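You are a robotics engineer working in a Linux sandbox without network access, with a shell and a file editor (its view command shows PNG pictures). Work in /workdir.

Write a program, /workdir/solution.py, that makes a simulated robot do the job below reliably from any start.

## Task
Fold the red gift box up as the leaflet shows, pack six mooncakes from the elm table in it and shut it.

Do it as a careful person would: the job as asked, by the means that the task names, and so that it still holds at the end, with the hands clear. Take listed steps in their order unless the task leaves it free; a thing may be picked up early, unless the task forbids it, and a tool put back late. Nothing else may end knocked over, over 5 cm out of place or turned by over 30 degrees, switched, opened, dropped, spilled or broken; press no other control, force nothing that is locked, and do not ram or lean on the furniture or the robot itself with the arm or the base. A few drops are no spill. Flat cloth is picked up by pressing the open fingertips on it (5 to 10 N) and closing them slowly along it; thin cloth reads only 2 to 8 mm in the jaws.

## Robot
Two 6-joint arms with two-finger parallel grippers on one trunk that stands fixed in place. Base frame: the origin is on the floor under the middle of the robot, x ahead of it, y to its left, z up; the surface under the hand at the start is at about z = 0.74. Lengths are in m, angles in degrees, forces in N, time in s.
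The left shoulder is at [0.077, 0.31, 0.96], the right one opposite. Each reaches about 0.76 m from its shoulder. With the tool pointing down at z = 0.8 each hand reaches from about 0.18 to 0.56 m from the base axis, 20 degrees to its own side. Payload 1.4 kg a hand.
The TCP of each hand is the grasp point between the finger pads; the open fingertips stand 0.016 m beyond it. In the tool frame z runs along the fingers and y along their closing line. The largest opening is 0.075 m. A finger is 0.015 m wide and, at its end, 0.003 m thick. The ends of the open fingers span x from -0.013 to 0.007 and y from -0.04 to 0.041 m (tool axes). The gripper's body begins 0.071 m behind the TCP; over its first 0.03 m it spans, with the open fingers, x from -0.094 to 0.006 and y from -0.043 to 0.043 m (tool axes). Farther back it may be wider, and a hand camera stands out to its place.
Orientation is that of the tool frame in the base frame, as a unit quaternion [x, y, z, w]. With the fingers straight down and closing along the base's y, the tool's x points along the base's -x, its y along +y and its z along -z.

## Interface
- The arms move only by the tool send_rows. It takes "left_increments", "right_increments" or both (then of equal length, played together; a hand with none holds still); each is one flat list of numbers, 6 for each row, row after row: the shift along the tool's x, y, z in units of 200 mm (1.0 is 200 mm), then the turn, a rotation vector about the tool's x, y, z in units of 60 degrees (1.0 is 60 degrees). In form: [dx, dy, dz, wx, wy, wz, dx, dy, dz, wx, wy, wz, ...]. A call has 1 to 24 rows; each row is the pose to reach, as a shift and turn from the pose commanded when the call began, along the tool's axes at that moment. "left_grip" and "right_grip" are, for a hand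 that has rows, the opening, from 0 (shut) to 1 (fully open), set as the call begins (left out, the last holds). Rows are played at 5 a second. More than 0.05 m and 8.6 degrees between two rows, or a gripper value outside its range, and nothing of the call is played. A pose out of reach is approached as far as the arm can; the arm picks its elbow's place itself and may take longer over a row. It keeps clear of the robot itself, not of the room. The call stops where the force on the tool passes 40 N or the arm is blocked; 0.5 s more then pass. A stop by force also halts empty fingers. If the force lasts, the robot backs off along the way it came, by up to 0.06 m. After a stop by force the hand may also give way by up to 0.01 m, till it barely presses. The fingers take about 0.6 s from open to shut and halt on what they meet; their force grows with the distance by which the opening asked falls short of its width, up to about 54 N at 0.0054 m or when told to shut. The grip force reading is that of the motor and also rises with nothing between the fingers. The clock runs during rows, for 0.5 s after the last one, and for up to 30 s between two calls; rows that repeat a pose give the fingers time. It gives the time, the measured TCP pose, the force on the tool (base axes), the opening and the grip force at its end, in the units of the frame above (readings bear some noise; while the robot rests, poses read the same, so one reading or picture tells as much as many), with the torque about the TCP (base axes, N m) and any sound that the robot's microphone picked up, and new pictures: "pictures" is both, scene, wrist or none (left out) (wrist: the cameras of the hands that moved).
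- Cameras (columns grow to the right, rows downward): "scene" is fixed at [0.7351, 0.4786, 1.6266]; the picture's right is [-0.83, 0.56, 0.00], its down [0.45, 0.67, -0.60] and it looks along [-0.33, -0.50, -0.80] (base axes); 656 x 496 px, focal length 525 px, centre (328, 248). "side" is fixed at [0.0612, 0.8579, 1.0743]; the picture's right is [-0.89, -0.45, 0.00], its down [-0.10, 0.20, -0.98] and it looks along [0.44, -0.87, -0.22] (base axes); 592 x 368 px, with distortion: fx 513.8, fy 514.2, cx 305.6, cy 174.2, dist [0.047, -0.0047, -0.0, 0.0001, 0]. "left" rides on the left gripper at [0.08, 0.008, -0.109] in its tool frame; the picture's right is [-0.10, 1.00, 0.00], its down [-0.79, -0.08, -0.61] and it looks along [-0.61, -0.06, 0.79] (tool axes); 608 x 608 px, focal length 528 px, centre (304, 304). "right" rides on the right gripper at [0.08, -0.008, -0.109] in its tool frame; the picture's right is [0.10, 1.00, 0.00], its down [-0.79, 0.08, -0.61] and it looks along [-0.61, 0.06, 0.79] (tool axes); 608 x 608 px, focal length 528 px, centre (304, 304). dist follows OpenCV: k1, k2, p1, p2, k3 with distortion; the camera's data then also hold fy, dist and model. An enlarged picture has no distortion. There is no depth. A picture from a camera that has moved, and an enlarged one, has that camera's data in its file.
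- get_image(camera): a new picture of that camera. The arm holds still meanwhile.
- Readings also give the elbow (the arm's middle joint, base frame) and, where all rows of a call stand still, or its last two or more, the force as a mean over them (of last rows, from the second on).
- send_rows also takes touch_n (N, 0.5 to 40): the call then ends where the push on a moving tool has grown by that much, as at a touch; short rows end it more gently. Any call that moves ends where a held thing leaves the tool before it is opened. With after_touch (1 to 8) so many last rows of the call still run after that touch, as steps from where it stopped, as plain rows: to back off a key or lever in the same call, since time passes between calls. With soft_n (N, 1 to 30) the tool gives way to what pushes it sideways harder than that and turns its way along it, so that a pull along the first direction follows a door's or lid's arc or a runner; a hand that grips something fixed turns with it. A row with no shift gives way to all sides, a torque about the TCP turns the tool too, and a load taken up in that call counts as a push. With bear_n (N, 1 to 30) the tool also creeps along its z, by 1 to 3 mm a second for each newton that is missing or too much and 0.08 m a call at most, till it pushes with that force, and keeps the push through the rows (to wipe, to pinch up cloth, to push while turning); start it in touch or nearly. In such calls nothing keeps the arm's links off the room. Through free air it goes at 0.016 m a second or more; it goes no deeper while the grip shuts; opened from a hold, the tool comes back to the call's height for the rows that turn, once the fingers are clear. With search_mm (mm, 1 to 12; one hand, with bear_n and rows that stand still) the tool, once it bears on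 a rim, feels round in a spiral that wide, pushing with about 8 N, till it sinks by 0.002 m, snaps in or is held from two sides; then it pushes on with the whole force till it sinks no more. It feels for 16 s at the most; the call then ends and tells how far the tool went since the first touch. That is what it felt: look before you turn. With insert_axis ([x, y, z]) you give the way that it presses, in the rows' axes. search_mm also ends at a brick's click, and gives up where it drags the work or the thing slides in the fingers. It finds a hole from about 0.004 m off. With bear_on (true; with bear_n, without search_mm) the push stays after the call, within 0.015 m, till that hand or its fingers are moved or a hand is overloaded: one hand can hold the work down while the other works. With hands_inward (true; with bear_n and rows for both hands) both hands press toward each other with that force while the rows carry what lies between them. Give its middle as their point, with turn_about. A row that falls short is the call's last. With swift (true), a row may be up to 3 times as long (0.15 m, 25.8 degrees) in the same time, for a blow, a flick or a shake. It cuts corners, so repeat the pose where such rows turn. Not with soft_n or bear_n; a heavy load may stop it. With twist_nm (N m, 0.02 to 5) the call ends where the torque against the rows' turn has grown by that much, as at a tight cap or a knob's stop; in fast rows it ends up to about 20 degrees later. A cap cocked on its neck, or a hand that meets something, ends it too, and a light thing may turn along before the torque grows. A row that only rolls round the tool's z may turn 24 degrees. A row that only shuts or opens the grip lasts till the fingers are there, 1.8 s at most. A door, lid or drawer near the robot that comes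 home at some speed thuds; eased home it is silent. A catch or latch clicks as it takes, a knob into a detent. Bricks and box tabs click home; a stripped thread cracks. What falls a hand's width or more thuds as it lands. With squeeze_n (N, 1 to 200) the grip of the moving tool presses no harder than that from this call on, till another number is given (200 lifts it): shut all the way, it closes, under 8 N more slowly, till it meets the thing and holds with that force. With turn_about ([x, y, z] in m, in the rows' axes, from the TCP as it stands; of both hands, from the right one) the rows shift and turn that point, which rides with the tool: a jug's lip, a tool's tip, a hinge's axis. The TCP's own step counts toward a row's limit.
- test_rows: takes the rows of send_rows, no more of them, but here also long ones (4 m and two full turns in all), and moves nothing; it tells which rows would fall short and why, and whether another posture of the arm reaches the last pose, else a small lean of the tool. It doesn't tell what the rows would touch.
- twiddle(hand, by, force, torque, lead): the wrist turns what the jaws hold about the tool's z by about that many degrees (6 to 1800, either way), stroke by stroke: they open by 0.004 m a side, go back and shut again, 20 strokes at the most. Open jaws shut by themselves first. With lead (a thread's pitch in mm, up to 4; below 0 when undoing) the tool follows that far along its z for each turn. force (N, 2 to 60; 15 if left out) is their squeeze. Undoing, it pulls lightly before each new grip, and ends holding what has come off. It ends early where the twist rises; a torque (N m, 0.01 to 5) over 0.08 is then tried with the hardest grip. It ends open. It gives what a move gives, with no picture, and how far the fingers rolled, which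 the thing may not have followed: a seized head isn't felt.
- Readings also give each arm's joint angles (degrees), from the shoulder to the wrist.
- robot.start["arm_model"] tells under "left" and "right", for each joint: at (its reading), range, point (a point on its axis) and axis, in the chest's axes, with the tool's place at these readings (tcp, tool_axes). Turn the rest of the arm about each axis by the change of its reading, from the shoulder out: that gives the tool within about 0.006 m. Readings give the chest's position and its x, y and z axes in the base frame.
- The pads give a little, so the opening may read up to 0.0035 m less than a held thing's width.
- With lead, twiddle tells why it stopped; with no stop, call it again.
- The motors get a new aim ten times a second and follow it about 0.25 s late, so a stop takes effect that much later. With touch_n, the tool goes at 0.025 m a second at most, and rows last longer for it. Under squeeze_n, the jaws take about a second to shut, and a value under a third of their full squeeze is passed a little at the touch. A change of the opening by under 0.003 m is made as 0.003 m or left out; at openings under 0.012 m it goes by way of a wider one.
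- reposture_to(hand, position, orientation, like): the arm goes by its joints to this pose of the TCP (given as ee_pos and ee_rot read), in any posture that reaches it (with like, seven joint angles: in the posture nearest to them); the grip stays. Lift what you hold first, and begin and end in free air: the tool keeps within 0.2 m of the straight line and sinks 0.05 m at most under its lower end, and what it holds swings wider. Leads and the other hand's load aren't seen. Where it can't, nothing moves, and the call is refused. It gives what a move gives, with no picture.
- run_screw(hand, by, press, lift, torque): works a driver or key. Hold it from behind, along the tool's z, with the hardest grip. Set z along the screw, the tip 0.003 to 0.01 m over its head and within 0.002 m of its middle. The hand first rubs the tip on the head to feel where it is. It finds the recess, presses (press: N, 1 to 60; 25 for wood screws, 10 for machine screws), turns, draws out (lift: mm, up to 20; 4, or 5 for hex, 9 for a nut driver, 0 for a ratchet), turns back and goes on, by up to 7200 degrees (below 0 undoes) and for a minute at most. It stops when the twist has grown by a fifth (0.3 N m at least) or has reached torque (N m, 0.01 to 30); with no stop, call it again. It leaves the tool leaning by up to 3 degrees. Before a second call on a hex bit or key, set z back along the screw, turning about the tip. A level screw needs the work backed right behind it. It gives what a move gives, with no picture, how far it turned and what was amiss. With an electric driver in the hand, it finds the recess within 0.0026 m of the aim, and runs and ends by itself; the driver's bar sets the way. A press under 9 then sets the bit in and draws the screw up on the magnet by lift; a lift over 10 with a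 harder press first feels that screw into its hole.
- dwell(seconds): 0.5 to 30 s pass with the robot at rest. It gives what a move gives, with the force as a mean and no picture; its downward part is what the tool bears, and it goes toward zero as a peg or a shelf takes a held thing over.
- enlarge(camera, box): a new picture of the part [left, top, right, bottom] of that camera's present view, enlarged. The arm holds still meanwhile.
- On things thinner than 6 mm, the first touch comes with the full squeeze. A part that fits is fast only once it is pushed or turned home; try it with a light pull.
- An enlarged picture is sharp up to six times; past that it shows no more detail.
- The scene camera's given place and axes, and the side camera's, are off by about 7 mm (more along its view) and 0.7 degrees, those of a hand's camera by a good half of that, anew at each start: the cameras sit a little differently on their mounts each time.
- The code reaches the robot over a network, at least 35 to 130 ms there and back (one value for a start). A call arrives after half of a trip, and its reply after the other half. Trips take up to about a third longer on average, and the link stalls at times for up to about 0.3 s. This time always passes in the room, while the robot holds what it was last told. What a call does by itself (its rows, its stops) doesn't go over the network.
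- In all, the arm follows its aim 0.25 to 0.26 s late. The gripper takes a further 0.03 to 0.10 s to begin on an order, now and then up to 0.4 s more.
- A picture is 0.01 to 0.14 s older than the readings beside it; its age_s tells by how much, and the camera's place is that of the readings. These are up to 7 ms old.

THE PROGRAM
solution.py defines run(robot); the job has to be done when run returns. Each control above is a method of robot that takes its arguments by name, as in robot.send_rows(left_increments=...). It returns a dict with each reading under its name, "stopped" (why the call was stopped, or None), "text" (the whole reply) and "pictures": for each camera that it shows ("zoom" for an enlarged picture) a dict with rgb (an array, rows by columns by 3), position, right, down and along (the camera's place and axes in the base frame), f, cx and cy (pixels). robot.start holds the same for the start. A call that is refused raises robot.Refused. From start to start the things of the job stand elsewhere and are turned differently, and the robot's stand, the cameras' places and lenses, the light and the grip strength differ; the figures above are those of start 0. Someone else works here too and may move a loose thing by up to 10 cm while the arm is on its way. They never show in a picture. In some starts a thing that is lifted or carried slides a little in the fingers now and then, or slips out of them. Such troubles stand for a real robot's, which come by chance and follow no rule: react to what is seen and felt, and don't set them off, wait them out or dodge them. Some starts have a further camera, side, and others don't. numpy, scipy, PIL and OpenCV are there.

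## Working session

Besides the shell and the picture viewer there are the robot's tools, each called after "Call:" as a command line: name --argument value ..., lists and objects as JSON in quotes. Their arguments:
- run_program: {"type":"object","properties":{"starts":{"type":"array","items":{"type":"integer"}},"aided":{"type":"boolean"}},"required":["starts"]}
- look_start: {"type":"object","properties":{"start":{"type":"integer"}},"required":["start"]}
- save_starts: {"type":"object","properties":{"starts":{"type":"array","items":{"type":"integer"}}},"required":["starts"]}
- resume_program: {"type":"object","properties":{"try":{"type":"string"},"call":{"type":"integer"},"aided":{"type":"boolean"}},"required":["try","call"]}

Start 0 reads:
time: 0.0
left_ee_pos: [0.2754, 0.4493, 0.9962]
left_ee_rot: [-0.002, 1.0, 0.008, 0.001]
left_ft_force: [0.5, -0.7, 0.2]
left_wrist_torque: [0.01, -0.03, 0.03]
left_width: 0.0751
left_grasp_force: 0.0
left_joint angles: [-29.6, 5.5, 0.0, 95.1, 78.9, 90.7, -29.4]
left_elbow: [0.0999, 0.322, 1.2232]
right_ee_pos: [0.3385, -0.2029, 0.9512]
right_ee_rot: [0.0, 1.0, 0.003, 0.0]
right_ft_force: [0.4, 1.1, 0.0]
right_wrist_torque: [0.0, 0.01, 0.04]
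right_width: 0.0751
right_grasp_force: 0.1
right_joint angles: [16.6, 14.3, 0.0, 94.9, 70.7, 89.6, 16.6]
right_elbow: [0.1422, -0.2759, 1.2159]
chest position: [-0.0001, -0.0001, 0.96]
chest axes: [[1.0, 0.0, 0.0], [0.0, 1.0, 0.0], [0.0, 0.0, 1.0]]
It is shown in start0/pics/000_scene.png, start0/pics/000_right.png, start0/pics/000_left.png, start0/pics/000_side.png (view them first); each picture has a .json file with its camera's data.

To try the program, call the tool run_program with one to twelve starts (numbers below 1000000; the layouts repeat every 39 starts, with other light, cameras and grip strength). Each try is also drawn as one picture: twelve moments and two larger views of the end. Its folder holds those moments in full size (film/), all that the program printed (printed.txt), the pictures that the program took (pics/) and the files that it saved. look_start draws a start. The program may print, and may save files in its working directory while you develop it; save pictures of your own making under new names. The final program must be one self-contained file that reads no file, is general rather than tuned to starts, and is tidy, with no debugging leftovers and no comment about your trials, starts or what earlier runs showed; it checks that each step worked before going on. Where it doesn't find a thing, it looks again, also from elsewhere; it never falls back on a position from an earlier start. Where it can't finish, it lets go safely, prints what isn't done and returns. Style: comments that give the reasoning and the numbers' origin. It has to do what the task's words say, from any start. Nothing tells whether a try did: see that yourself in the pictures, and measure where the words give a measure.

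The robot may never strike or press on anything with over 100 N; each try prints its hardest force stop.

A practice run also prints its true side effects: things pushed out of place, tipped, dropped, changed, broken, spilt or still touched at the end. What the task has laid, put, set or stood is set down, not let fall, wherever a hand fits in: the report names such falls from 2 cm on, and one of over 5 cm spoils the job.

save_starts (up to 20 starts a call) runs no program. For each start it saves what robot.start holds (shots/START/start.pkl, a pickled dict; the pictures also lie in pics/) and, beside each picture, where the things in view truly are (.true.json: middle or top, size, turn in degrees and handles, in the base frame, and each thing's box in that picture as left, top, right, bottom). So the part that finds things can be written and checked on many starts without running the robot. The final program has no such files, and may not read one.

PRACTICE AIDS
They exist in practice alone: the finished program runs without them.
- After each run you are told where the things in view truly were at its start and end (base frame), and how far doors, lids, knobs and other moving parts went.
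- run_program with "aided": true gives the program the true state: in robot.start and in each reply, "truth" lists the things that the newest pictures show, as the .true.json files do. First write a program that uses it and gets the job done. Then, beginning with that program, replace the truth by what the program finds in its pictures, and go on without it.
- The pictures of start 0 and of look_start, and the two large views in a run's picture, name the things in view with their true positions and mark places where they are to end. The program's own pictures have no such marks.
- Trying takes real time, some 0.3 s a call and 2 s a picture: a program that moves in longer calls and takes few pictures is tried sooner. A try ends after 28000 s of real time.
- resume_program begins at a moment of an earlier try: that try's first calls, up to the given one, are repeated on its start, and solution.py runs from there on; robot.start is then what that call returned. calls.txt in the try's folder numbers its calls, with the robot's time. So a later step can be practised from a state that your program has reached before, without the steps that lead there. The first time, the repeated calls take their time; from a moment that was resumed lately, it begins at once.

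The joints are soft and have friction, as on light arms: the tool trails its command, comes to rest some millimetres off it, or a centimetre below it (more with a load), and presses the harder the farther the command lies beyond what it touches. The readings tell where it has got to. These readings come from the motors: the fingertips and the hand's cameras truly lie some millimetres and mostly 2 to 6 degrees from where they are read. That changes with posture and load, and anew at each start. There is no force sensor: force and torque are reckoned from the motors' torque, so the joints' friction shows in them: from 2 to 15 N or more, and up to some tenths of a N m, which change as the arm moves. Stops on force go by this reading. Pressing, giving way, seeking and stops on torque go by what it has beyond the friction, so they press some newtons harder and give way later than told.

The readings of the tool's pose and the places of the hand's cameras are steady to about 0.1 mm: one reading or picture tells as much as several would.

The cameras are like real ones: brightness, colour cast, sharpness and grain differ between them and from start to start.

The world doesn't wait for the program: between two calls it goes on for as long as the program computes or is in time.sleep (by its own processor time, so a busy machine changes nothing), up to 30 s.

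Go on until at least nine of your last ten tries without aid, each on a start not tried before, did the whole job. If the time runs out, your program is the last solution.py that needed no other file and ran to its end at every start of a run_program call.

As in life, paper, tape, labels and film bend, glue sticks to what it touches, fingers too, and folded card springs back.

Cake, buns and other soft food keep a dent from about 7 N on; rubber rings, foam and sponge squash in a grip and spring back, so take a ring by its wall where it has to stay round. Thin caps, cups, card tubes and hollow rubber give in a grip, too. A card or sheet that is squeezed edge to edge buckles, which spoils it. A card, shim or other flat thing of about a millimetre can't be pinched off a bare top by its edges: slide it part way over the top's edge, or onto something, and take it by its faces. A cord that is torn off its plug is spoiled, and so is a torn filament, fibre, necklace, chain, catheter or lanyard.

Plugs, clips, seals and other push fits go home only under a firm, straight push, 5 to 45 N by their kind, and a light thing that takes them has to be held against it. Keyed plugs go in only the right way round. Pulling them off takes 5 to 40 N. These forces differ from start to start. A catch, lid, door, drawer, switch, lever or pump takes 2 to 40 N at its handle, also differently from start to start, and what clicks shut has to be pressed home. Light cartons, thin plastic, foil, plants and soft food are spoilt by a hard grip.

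```bash
cd /workdir && ls -laR . | head -50 && cat start0/pics/*.json && python3 -c "import sys; print(sys.version)" && nproc && free -g
```

```text
.:
total 16
drwxr-xr-x  4 agent agent 4096 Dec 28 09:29 .
drwxr-xr-x 22 root  root  4096 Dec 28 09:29 ..
drwxr-xr-x  2 agent agent 4096 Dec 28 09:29 pics
drwxr-xr-x  3 agent agent 4096 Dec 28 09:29 start0

./pics:
total 8
drwxr-xr-x 2 agent agent 4096 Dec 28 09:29 .
drwxr-xr-x 4 agent agent 4096 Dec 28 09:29 ..

./start0:
total 12
drwxr-xr-x 3 agent agent 4096 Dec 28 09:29 .
drwxr-xr-x 4 agent agent 4096 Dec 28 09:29 ..
drwxr-xr-x 2 agent agent 4096 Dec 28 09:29 pics

./start0/pics:
total 1780
drwxr-xr-x 2 agent agent   4096 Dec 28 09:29 .
drwxr-xr-x 3 agent agent   4096 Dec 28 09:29 ..
-rw-r--r-- 1 agent agent    198 Jan  1  1970 000_left.json
-rw-r--r-- 1 agent agent 528535 Jan  1  1970 000_left.png
-rw-r--r-- 1 agent agent    198 Jan  1  1970 000_right.json
-rw-r--r-- 1 agent agent 407104 Jan  1  1970 000_right.png
-rw-r--r-- 1 agent agent    198 Jan  1  1970 000_scene.json
-rw-r--r-- 1 agent agent 506099 Jan  1  1970 000_scene.png
-rw-r--r-- 1 agent agent    274 Jan  1  1970 000_side.json
-rw-r--r-- 1 agent agent 346235 Jan  1  1970 000_side.png
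{"position": [0.1946, 0.4554, 1.1058], "right": [0.0932, 0.9955, 0.0164], "down": [0.7876, -0.0839, 0.6105], "along": [0.6092, -0.044, -0.7918], "f": 527.8, "cx": 304.0, "cy": 304.0, "age_s": 0.041}{"position": [0.2585, -0.2114, 1.0598], "right": [-0.0982, 0.9952, 0.0076], "down": [0.788, 0.0731, 0.6114], "along": [0.6078, 0.0659, -0.7913], "f": 527.8, "cx": 304.0, "cy": 304.0, "age_s": 0.032}{"position": [0.7351, 0.4786, 1.6266], "right": [-0.8299, 0.5579, 0.0], "down": [0.4473, 0.6655, -0.5975], "along": [-0.3334, -0.4959, -0.8019], "f": 524.6, "cx": 328.0, "cy": 248.0, "age_s": 0.044}{"position": [0.0612, 0.8579, 1.0743], "right": [-0.8949, -0.4463, 0.0], "down": [-0.0976, 0.1958, -0.9758], "along": [0.4355, -0.8732, -0.2188], "f": 513.8, "cx": 305.6, "cy": 174.2, "fy": 514.2, "dist": [0.047, -0.0047, -0.0, 0.0001, 0], "model": "radial", "age_s": 0.053}3.13.15 (main, Aug  5 2026, 12:25:43) [GCC 15.3.0]
2
               total        used        free      shared  buff/cache   available
Mem:               3           0           3           0           0           3
Swap:              0           0           0
```

View /workdir/start0/pics/000_scene.png

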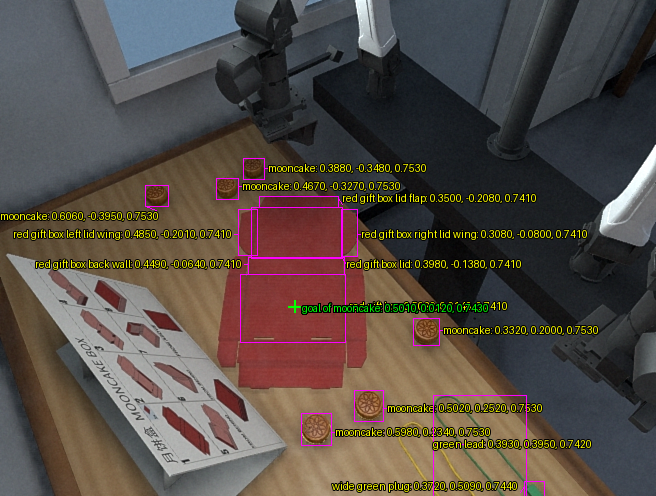

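View /workdir/start0/pics/000_right.png

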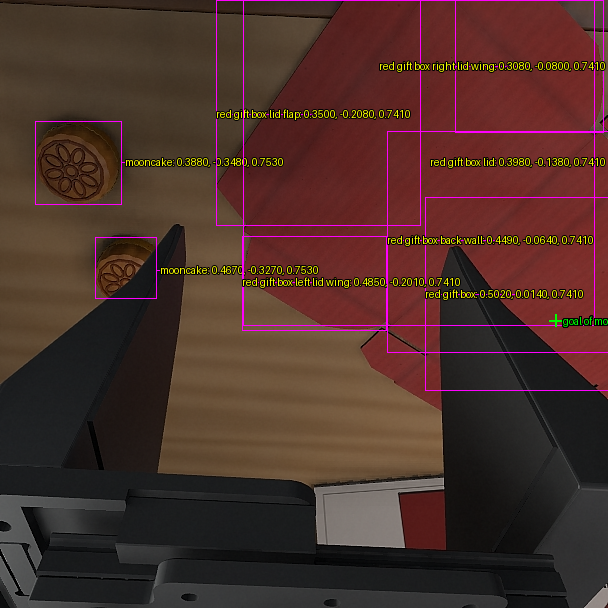

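View /workdir/start0/pics/000_left.png

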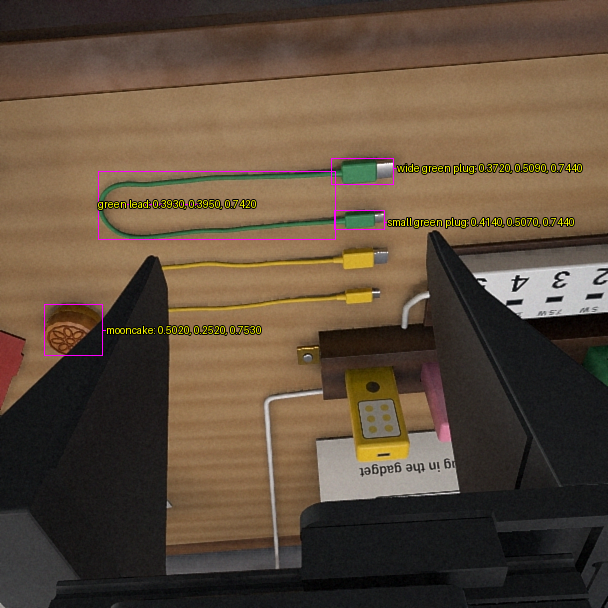

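View /workdir/start0/pics/000_side.png

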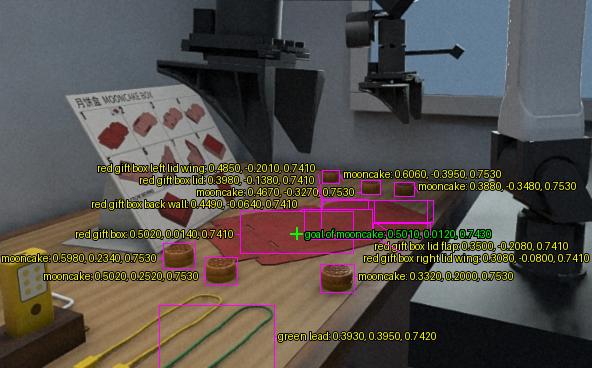

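Call:
save_starts --starts '[0,1,2,3,4,5,6,7,8,9,10,11,12,13,14,15,16,17,18,19]'

```text
shots/0: start.pkl, pics/000_scene.true.json, pics/000_right.true.json, pics/000_left.true.json, pics/000_side.true.json
shots/1: start.pkl, pics/000_scene.true.json, pics/000_right.true.json, pics/000_left.true.json, pics/000_side.true.json
shots/2: start.pkl, pics/000_scene.true.json, pics/000_right.true.json, pics/000_left.true.json, pics/000_side.true.json
shots/3: start.pkl, pics/000_scene.true.json, pics/000_right.true.json, pics/000_left.true.json, pics/000_side.true.json
shots/4: start.pkl, pics/000_scene.true.json, pics/000_right.true.json, pics/000_left.true.json, pics/000_side.true.json
shots/5: start.pkl, pics/000_scene.true.json, pics/000_right.true.json, pics/000_left.true.json, pics/000_side.true.json
shots/6: start.pkl, pics/000_scene.true.json, pics/000_right.true.json, pics/000_left.true.json, pics/000_side.true.json
shots/7: start.pkl, pics/000_scene.true.json, pics/000_right.true.json, pics/000_left.true.json, pics/000_side.true.json
shots/8: start.pkl, pics/000_scene.true.json, pics/000_right.true.json, pics/000_left.true.json, pics/000_side.true.json
shots/9: start.pkl, pics/000_scene.true.json, pics/000_right.true.json, pics/000_left.true.json, pics/000_side.true.json
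shots/10: start.pkl, pics/000_scene.true.json, pics/000_right.true.json, pics/000_left.true.json, pics/000_side.true.json
shots/11: start.pkl, pics/000_scene.true.json, pics/000_right.true.json, pics/000_left.true.json, pics/000_side.true.json
shots/12: start.pkl, pics/000_scene.true.json, pics/000_right.true.json, pics/000_left.true.json, pics/000_side.true.json
shots/13: start.pkl, pics/000_scene.true.json, pics/000_right.true.json, pics/000_left.true.json, pics/000_side.true.json
shots/14: start.pkl, pics/000_scene.true.json, pics/000_right.true.json, pics/000_left.true.json, pics/000_side.true.json
shots/15: start.pkl, pics/000_scene.true.json, pics/000_right.true.json, pics/000_left.true.json, pics/000_side.true.json
shots/16: start.pkl, pics/000_scene.true.json, pics/000_right.true.json, pics/000_left.true.json, pics/000_side.true.json
shots/17: start.pkl, pics/000_scene.true.json, pics/000_right.true.json, pics/000_left.true.json, pics/000_side.true.json
shots/18: start.pkl, pics/000_scene.true.json, pics/000_right.true.json, pics/000_left.true.json, pics/000_side.true.json
shots/19: start.pkl, pics/000_scene.true.json, pics/000_right.true.json, pics/000_left.true.json, pics/000_side.true.json
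```

```bash
cd /workdir && ls -R shots | head -40; cat shots/0/pics/*scene*.true.json
```

```text
shots:
0
1
10
11
12
13
14
15
16
17
18
19
2
3
4
5
6
7
8
9

shots/0:
pics
start.pkl

shots/0/pics:
000_left.json
000_left.png
000_left.true.json
000_right.json
000_right.png
000_right.true.json
000_scene.json
000_scene.png
000_scene.true.json
000_side.json
000_side.png
000_side.true.json

{"time_s": 0.0, "things": [{"name": "red gift box", "centre": [0.502, 0.014, 0.741], "size": [0.193, 0.148, 0.003], "yaw": 146.0, "tilt": 0, "foot_top_z": [0.74, 0.743], "box": [240, 274, 345, 342]}, {"name": "mooncake", "centre": [0.606, -0.395, 0.753], "size": [0.048, 0.048, 0.026], "yaw": 0.0, "tilt": 0, "foot_top_z": [0.74, 0.766], "box": [145, 185, 168, 206]}, {"name": "red gift box inside", "top": [0.501, 0.012, 0.743], "size": [0.166, 0.111], "yaw": 146.0}, {"name": "mooncake", "centre": [0.502, 0.252, 0.753], "size": [0.048, 0.048, 0.026], "yaw": -53.0, "tilt": 0, "foot_top_z": [0.74, 0.766], "box": [354, 390, 383, 421]}, {"name": "mooncake", "centre": [0.332, 0.2, 0.753], "size": [0.048, 0.048, 0.026], "yaw": -66.0, "tilt": 0, "foot_top_z": [0.74, 0.766], "box": [413, 318, 439, 345]}, {"name": "mooncake", "centre": [0.467, -0.327, 0.753], "size": [0.048, 0.048, 0.026], "yaw": -20.0, "tilt": 0, "foot_top_z": [0.74, 0.766], "box": [216, 178, 238, 199]}, {"name": "mooncake", "centre": [0.598, 0.234, 0.753], "size": [0.048, 0.048, 0.026], "yaw": 2.0, "tilt": 0, "foot_top_z": [0.74, 0.766], "box": [301, 413, 331, 445]}, {"name": "mooncake", "centre": [0.388, -0.348, 0.753], "size": [0.048, 0.048, 0.026], "yaw": -32.0, "tilt": 0, "foot_top_z": [0.74, 0.766], "box": [243, 158, 264, 179]}, {"name": "red gift box lid flap", "centre": [0.35, -0.208, 0.741], "handles": [[0.345, -0.216, 0.741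]], "moves": "turns", "axis": [-0.82, 0.57, 0.0], "pivot": [0.359, -0.195, 0.741], "now": 0.0, "shut_open": [90.0, 0.0], "box": [259, 196, 338, 207]}, {"name": "red gift box lid", "centre": [0.398, -0.138, 0.741], "moves": "turns", "axis": [-0.82, 0.57, 0.0], "pivot": [0.437, -0.081, 0.741], "now": 0.0, "shut_open": [90.0, 0.0], "box": [251, 207, 342, 258]}, {"name": "red gift box right lid wing", "centre": [0.308, -0.08, 0.741], "handles": [[0.295, -0.082, 0.741]], "moves": "turns", "axis": [0.57, 0.82, 0.0], "pivot": [0.322, -0.086, 0.741], "now": 0.0, "shut_open": [90.0, 0.0], "box": [341, 209, 357, 256]}, {"name": "red gift box left lid wing", "centre": [0.485, -0.201, 0.741], "handles": [[0.488, -0.214, 0.741]], "moves": "turns", "axis": [-0.57, -0.82, 0.0], "pivot": [0.474, -0.19, 0.741], "now": 0.0, "shut_open": [90.0, 0.0], "box": [238, 209, 257, 255]}, {"name": "wide green plug", "centre": [0.372, 0.509, 0.744], "size": [0.009, 0.016, 0.046], "yaw": -107.0, "tilt": 90, "foot_top_z": [0.74, 0.749], "box": [524, 481, 544, 496]}, {"name": "red gift box back wall", "centre": [0.449, -0.064, 0.741], "moves": "turns", "axis": [-0.82, 0.57, 0.0], "pivot": [0.46, -0.047, 0.741], "now": -0.0, "shut_open": [90.0, 0.0], "box": [248, 257, 344, 274]}, {"name": "green lead", "centre": [0.393, 0.395, 0.742], "corners": [[0.414, 0.49, 0.744], [0.372, 0.488, 0.744], [0.375, 0.316, 0.742], [0.408, 0.314, 0.742]], "top_z": 0.745, "box": [433, 395, 526, 496]}, {"name": "small green plug", "centre": [0.414, 0.507, 0.744], "size": [0.008, 0.012, 0.039], "yaw": 88.0, "tilt": 90, "foot_top_z": [0.74, 0.748]}]}
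```

Call:
save_starts --starts '[20,21,22,23,24,25,26,27,28,29,30,31,32,33,34,35,36,37,38,39]'

```text
shots/20: start.pkl, pics/000_scene.true.json, pics/000_right.true.json, pics/000_left.true.json, pics/000_side.true.json
shots/21: start.pkl, pics/000_scene.true.json, pics/000_right.true.json, pics/000_left.true.json, pics/000_side.true.json
shots/22: start.pkl, pics/000_scene.true.json, pics/000_right.true.json, pics/000_left.true.json, pics/000_side.true.json
shots/23: start.pkl, pics/000_scene.true.json, pics/000_right.true.json, pics/000_left.true.json, pics/000_side.true.json
shots/24: start.pkl, pics/000_scene.true.json, pics/000_right.true.json, pics/000_left.true.json, pics/000_side.true.json
shots/25: start.pkl, pics/000_scene.true.json, pics/000_right.true.json, pics/000_left.true.json, pics/000_side.true.json
shots/26: start.pkl, pics/000_scene.true.json, pics/000_right.true.json, pics/000_left.true.json, pics/000_side.true.json
shots/27: start.pkl, pics/000_scene.true.json, pics/000_right.true.json, pics/000_left.true.json, pics/000_side.true.json
shots/28: start.pkl, pics/000_scene.true.json, pics/000_right.true.json, pics/000_left.true.json, pics/000_side.true.json
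shots/29: start.pkl, pics/000_scene.true.json, pics/000_right.true.json, pics/000_left.true.json, pics/000_side.true.json
shots/30: start.pkl, pics/000_scene.true.json, pics/000_right.true.json, pics/000_left.true.json, pics/000_side.true.json
shots/31: start.pkl, pics/000_scene.true.json, pics/000_right.true.json, pics/000_left.true.json, pics/000_side.true.json
shots/32: start.pkl, pics/000_scene.true.json, pics/000_right.true.json, pics/000_left.true.json, pics/000_side.true.json
shots/33: start.pkl, pics/000_scene.true.json, pics/000_right.true.json, pics/000_left.true.json, pics/000_side.true.json
shots/34: start.pkl, pics/000_scene.true.json, pics/000_right.true.json, pics/000_left.true.json, pics/000_side.true.json
shots/35: start.pkl, pics/000_scene.true.json, pics/000_right.true.json, pics/000_left.true.json, pics/000_side.true.json
shots/36: start.pkl, pics/000_scene.true.json, pics/000_right.true.json, pics/000_left.true.json, pics/000_side.true.json
shots/37: start.pkl, pics/000_scene.true.json, pics/000_right.true.json, pics/000_left.true.json, pics/000_side.true.json
shots/38: start.pkl, pics/000_scene.true.json, pics/000_right.true.json, pics/000_left.true.json, pics/000_side.true.json
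shots/39: start.pkl, pics/000_scene.true.json, pics/000_right.true.json, pics/000_left.true.json, pics/000_side.true.json
```

```bash
cd /workdir && mkdir -p dev view && cat > dev/mont.py <<'E'
import sys
from PIL import Image, ImageDraw
def mont(files,out,cols,w=None,labels=None):
    ims=[Image.open(f).convert('RGB') if isinstance(f,str) else f for f in files]
    if w: ims=[i.resize((w,int(i.height*w/i.width)),Image.LANCZOS) for i in ims]
    W=max(i.width for i in ims);H=max(i.height for i in ims)
    rows=(len(ims)+cols-1)//cols
    M=Image.new('RGB',(W*cols,H*rows))
    d=ImageDraw.Draw(M)
    for k,i in enumerate(ims):
        M.paste(i,((k%cols)*W,(k//cols)*H))
        l=labels[k] if labels else (files[k][-32:] if isinstance(files[k],str) else str(k))
        d.text(((k%cols)*W+3,(k//cols)*H+3),l,fill=(255,255,0))
    M.save(out)
if __name__=='__main__':
    mont(sys.argv[4:],sys.argv[1],int(sys.argv[2]),int(sys.argv[3]) or None)
E
python3 dev/mont.py view/a.png 4 480 shots/{0,1,2,3,4,5,6,7,8,9,10,11}/pics/000_scene.png
python3 - <<'E'
import pickle
s=pickle.load(open('/workdir/shots/0/start.pkl','rb'))
for k,v in s.items():
    if k!='pictures': print(k,':',v)
for k,v in s['pictures'].items(): print(k,v.keys())
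E
```

```text
stopped : None
text : time: 0.0
left_ee_pos: [0.2754, 0.4493, 0.9962]
left_ee_rot: [-0.002, 1.0, 0.008, 0.001]
left_ft_force: [0.5, -0.7, 0.2]
left_wrist_torque: [0.01, -0.03, 0.03]
left_width: 0.0751
left_grasp_force: 0.0
left_joint angles: [-29.6, 5.5, 0.0, 95.1, 78.9, 90.7, -29.4]
left_elbow: [0.0999, 0.322, 1.2232]
right_ee_pos: [0.3385, -0.2029, 0.9512]
right_ee_rot: [0.0, 1.0, 0.003, 0.0]
right_ft_force: [0.4, 1.1, 0.0]
right_wrist_torque: [0.0, 0.01, 0.04]
right_width: 0.0751
right_grasp_force: 0.1
right_joint angles: [16.6, 14.3, 0.0, 94.9, 70.7, 89.6, 16.6]
right_elbow: [0.1422, -0.2759, 1.2159]
chest position: [-0.0001, -0.0001, 0.96]
chest axes: [[1.0, 0.0, 0.0], [0.0, 1.0, 0.0], [0.0, 0.0, 1.0]]
time : 0.0
left_ee_pos : [0.2754, 0.4493, 0.9962]
left_ee_rot : [-0.002, 1.0, 0.008, 0.001]
left_ft_force : [0.5, -0.7, 0.2]
left_wrist_torque : [0.01, -0.03, 0.03]
left_width : 0.0751
left_grasp_force : 0.0
left_joint angles : [-29.6, 5.5, 0.0, 95.1, 78.9, 90.7, -29.4]
left_elbow : [0.0999, 0.322, 1.2232]
right_ee_pos : [0.3385, -0.2029, 0.9512]
right_ee_rot : [0.0, 1.0, 0.003, 0.0]
right_ft_force : [0.4, 1.1, 0.0]
right_wrist_torque : [0.0, 0.01, 0.04]
right_width : 0.0751
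right_grasp_force : 0.1
right_joint angles : [16.6, 14.3, 0.0, 94.9, 70.7, 89.6, 16.6]
right_elbow : [0.1422, -0.2759, 1.2159]
chest position : [-0.0001, -0.0001, 0.96]
chest axes : [[1.0, 0.0, 0.0], [0.0, 1.0, 0.0], [0.0, 0.0, 1.0]]
arm_model : {'left': {'at': [-29.58, 5.53, 0.0, 95.1, 78.9, 90.73, -29.4], 'range': [[-148.0, 173.0], [-88.0, 118.0], [0.0, 0.0], [2.0, 175.0], [-88.0, 88.0], [2.0, 178.0], [-118.0, 118.0]], 'point': [[0.06, 0.3, -0.0409], [0.0774, 0.3099, 0.0], [0.0774, 0.3099, 0.0], [0.0995, 0.3224, 0.2628], [0.3186, 0.4467, 0.2766], [0.3534, 0.4665, 0.2029], [0.3191, 0.4476, 0.1673]], 'axis': [[0.0, 0.0, -1.0], [-0.4936, 0.8697, 0.0], [0.0, 0.0, 0.0], [-0.4936, 0.8697, 0.0], [-0.4936, 0.8697, 0.0], [0.8697, 0.4936, 0.0082], [-0.0009, -0.0151, 0.9999]], 'slides': [False, False, False, False, False, False, False], 'tcp': [0.2752, 0.4494, 0.0362], 'tool_axes': [[-1.0, -0.0031, -0.0009], [-0.0031, 0.9999, 0.0151], [0.0009, 0.0151, -0.9999]]}, 'right': {'at': [16.59, 14.32, 0.0, 94.92, 70.66, 89.64, 16.62], 'range': [[-148.0, 173.0], [-88.0, 118.0], [0.0, 0.0], [2.0, 175.0], [-88.0, 88.0], [2.0, 178.0], [-118.0, 118.0]], 'point': [[0.06, -0.3, -0.0409], [0.0792, -0.2943, 0.0], [0.0792, -0.2943, 0.0], [0.1418, -0.2756, 0.2558], [0.3824, -0.2039, 0.2317], [0.4204, -0.1926, 0.1577], [0.3825, -0.2037, 0.1224]], 'axis': [[0.0, 0.0, 1.0], [-0.2855, 0.9584, 0.0], [0.0, 0.0, 0.0], [-0.2855, 0.9584, 0.0], [-0.2855, 0.9584, 0.0], [-0.9584, -0.2855, -0.0016], [-0.0002, 0.0065, -1.0]], 'slides': [False, False, False, False, False, False, False], 'tcp': [0.3385, -0.2028, -0.0086], 'tool_axes': [[-1.0, 0.0006, 0.0002], [0.0006, 1.0, 0.0065], [-0.0002, 0.0065, -1.0]]}}
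scene dict_keys(['position', 'right', 'down', 'along', 'f', 'cx', 'cy', 'age_s', 'rgb'])
right dict_keys(['position', 'right', 'down', 'along', 'f', 'cx', 'cy', 'age_s', 'rgb'])
left dict_keys(['position', 'right', 'down', 'along', 'f', 'cx', 'cy', 'age_s', 'rgb'])
side dict_keys(['position', 'right', 'down', 'along', 'f', 'cx', 'cy', 'fy', 'dist', 'model', 'age_s', 'rgb'])
```

View /workdir/view/a.png

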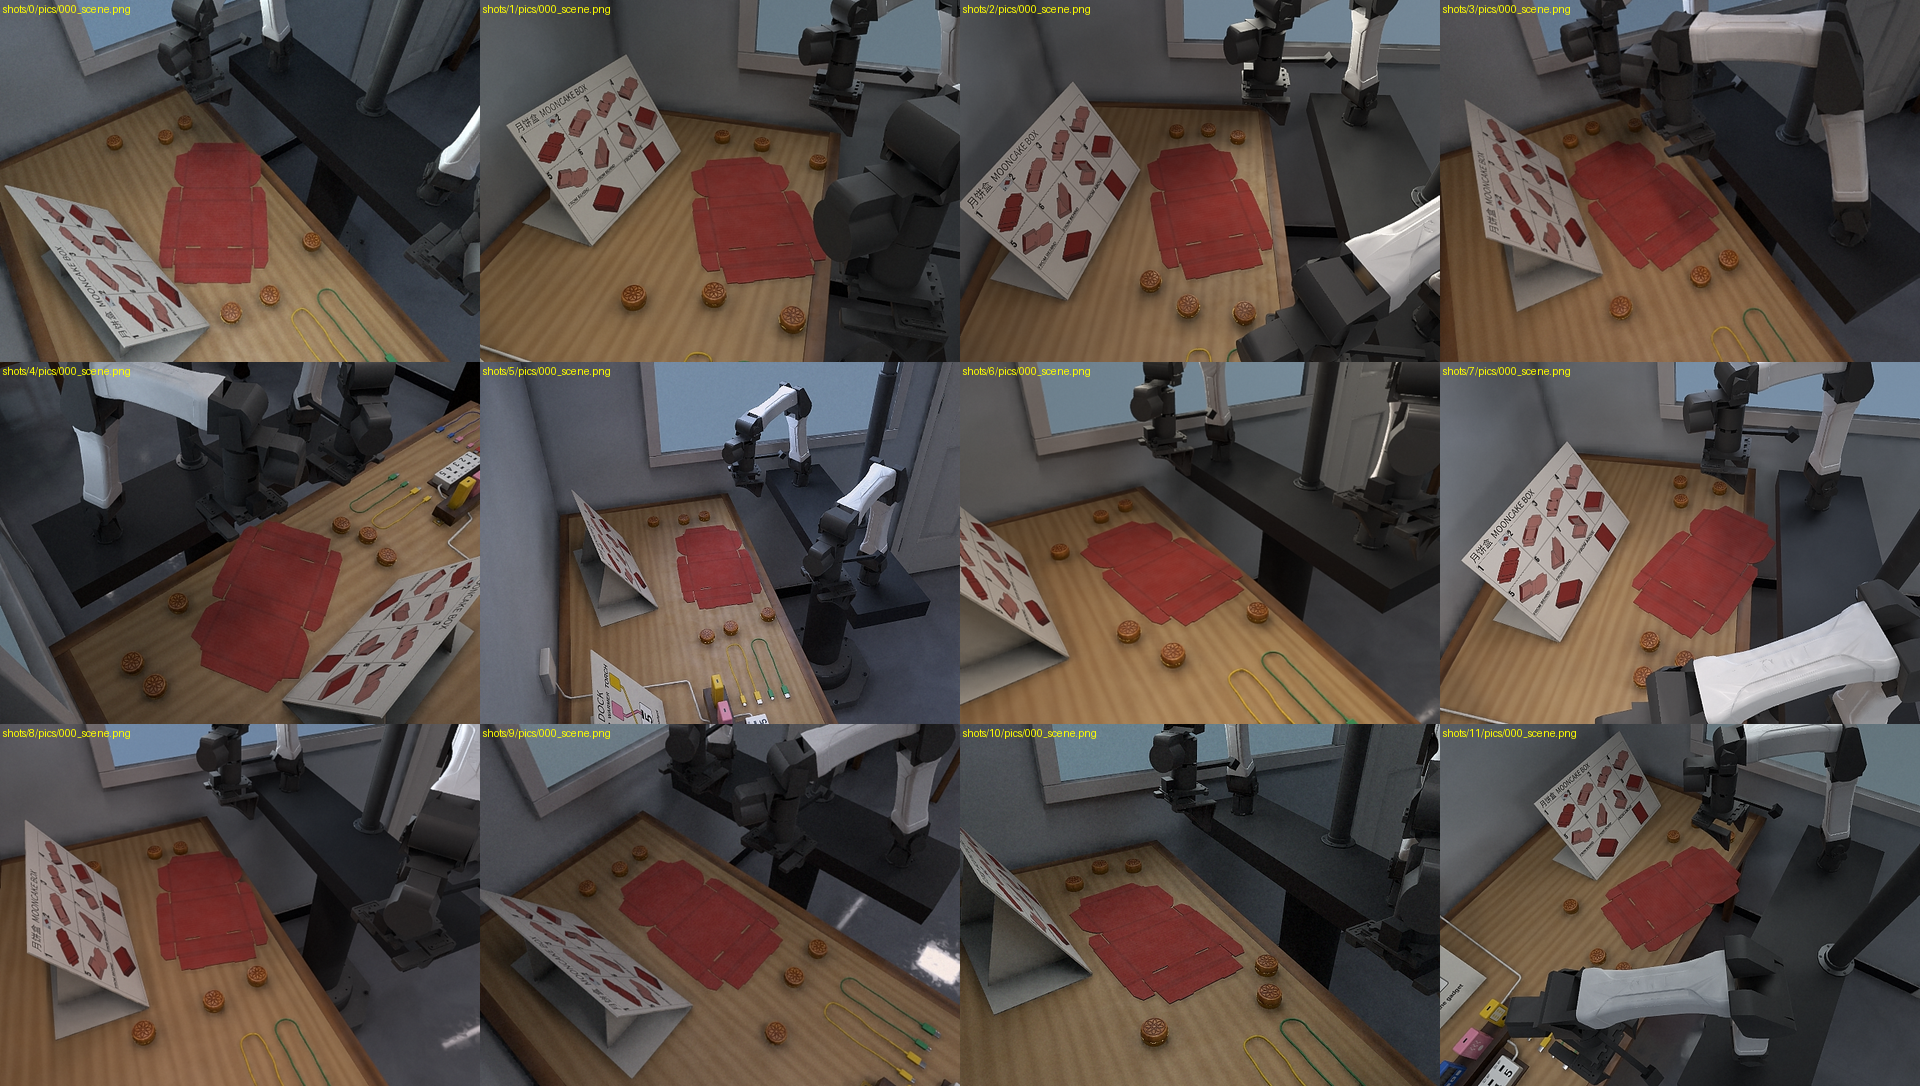

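```bash
cd /workdir && cat > dev/tab.py <<'E'
import json,glob,pickle
import numpy as np
for s in range(40):
    th={}
    cakes=set()
    for f in glob.glob(f'shots/{s}/pics/*.true.json'):
        for t in json.load(open(f))['things']:
            if t['name']=='mooncake': cakes.add(tuple(t['centre'][:2])); cs=t['size']
            else: th[t['name']]=t
    st=pickle.load(open(f'shots/{s}/start.pkl','rb'))
    b=th['red gift box']
    print(s,b['centre'],b['size'],b['yaw'],th['red gift box inside']['size'],'lid',th['red gift box lid']['centre'][:2],len(cakes),cs,list(st['pictures'].keys())[3:],np.round(st['pictures']['scene']['position'],2),st['pictures']['scene']['f'],st['pictures']['scene']['rgb'].shape[:2],st['pictures']['left']['f'],st['pictures']['left']['rgb'].shape[:2])
    print('     ',sorted(cakes), [k for k in th if 'gift' not in k])
E
python3 dev/tab.py
cat > solution.py <<'E'
import numpy as np
def run(robot):
    r=robot.enlarge(camera='scene',box=[20,60,300,350])
    print(r['text'])
    r=robot.enlarge(camera='scene',box=[30,110,170,250])
    r=robot.enlarge(camera='scene',box=[130,60,280,210])
    r=robot.enlarge(camera='scene',box=[60,200,220,350])
    r=robot.enlarge(camera='scene',box=[150,150,300,300])
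    r=robot.enlarge(camera='scene',box=[270,190,510,400])
E
```

```text
0 [0.502, 0.014, 0.741] [0.193, 0.148, 0.003] 146.0 [0.166, 0.111] lid [0.398, -0.138] 6 [0.048, 0.048, 0.026] ['side'] [0.74 0.48 1.63] 524.6 (496, 656) 527.8 (608, 608)
      [(0.332, 0.2), (0.388, -0.348), (0.467, -0.327), (0.502, 0.252), (0.598, 0.234), (0.606, -0.395)] ['wide green plug', 'green lead', 'small green plug']
1 [0.494, 0.066, 0.741] [0.193, 0.148, 0.003] -157.0 [0.166, 0.111] lid [0.565, -0.104] 6 [0.048, 0.048, 0.026] ['side'] [0.39 0.84 1.44] 617.7 (496, 656) 527.8 (608, 608)
      [(0.375, -0.226), (0.38, 0.31), (0.532, 0.292), (0.54, -0.277), (0.661, -0.288), (0.676, 0.338)] ['green lead', 'wide green plug']Traceback (most recent call last):
  File "/workdir/dev/tab.py", line 12, in <module>
    print(s,b['centre'],b['size'],b['yaw'],th['red gift box inside']['size'],'lid',th['red gift box lid']['centre'][:2],len(cakes),cs,list(st['pictures'].keys())[3:],np.round(st['pictures']['scene']['position'],2),st['pictures']['scene']['f'],st['pictures']['scene']['rgb'].shape[:2],st['pictures']['left']['f'],st['pictures']['left']['rgb'].shape[:2])
                                                                                   ~~^^^^^^^^^^^^^^^^^^^^
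KeyError: 'red gift box lid'
```

Call:
run_program --starts '[1]' --aided true

```text
start 1: the program ran to its end; ended at 0 s after 6 calls; force stops 0; side effects: none; picture: runs/003_start1/film.png
truly, at the start (base frame, m): red gift box middle [0.494, 0.066, 0.741], turned -157.0 degrees; mooncake middle [0.676, 0.338, 0.753], turned -5.0 degrees; red gift box inside top [0.495, 0.065, 0.743], turned -157.0 degrees; mooncake middle [0.532, 0.292, 0.753], turned -56.0 degrees; mooncake middle [0.38, 0.31, 0.753], turned -88.0 degrees; mooncake middle [0.54, -0.277, 0.753], turned -25.0 degrees; mooncake middle [0.661, -0.288, 0.753], turned 48.0 degrees; mooncake middle [0.375, -0.226, 0.753], turned -69.0 degrees; red gift box right back ear middle [0.423, -0.066, 0.741], turned to 0.0 degrees (shut 90.0, open 0.0); red gift box right side middle [0.386, 0.021, 0.741], turned to 0.0 degrees (shut 90.0, open 0.0); red gift box right lid wing middle [0.467, -0.148, 0.741], turned to 0.0 degrees (shut 90.0, open 0.0); red gift box right front ear middle [0.349, 0.11, 0.741], turned to 0.0 degrees (shut 90.0, open 0.0); red gift box back wall middle [0.531, -0.021, 0.741], turned to -0.0 degrees (shut 90.0, open 0.0); green lead middle [0.443, 0.495, 0.742]; red gift box lid middle [0.565, -0.104, 0.741], turned to 0.0 degrees (shut 90.0, open 0.0); wide green plug middle [0.422, 0.609, 0.744], turned -107.0 degrees
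truly, at the end (base frame, m): red gift box middle [0.494, 0.066, 0.741], turned -157.0 degrees; mooncake middle [0.676, 0.338, 0.753], turned -5.0 degrees; red gift box inside top [0.495, 0.065, 0.743], turned -157.0 degrees; mooncake middle [0.532, 0.292, 0.753], turned -56.0 degrees; mooncake middle [0.38, 0.31, 0.753], turned -88.0 degrees; mooncake middle [0.54, -0.277, 0.753], turned -25.0 degrees; mooncake middle [0.661, -0.288, 0.753], turned 48.0 degrees; mooncake middle [0.375, -0.226, 0.753], turned -69.0 degrees; red gift box right back ear middle [0.423, -0.066, 0.741], turned to 0.0 degrees (shut 90.0, open 0.0); red gift box right side middle [0.386, 0.021, 0.741], turned to 0.0 degrees (shut 90.0, open 0.0); red gift box right lid wing middle [0.467, -0.148, 0.741], turned to 0.0 degrees (shut 90.0, open 0.0); red gift box right front ear middle [0.349, 0.11, 0.741], turned to 0.0 degrees (shut 90.0, open 0.0); red gift box back wall middle [0.531, -0.021, 0.741], turned to -0.0 degrees (shut 90.0, open 0.0); green lead middle [0.443, 0.495, 0.742]; red gift box lid middle [0.565, -0.104, 0.741], turned to 0.0 degrees (shut 90.0, open 0.0); wide green plug middle [0.422, 0.609, 0.744], turned -107.0 degrees
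truly, parts that move: red gift box right back ear turns from 90 (shut) to 0 (open) degrees: 0 at the start, 0 to 0 on the way, 0 at the end; red gift box right side turns from 90 (shut) to 0 (open) degrees: 0 at the start, 0 to 0 on the way, 0 at the end; red gift box right lid wing turns from 90 (shut) to 0 (open) degrees: 0 at the start, 0 to 0 on the way, 0 at the end; red gift box right front ear turns from 90 (shut) to 0 (open) degrees: 0 at the start, 0 to 0 on the way, 0 at the end; red gift box back wall turns from 90 (shut) to 0 (open) degrees: -0 at the start, -0 to -0 on the way, -0 at the end; red gift box lid turns from 90 (shut) to 0 (open) degrees: 0 at the start, 0 to 0 on the way, 0 at the end
1.71 times; it has an f, cx and cy of its own
```

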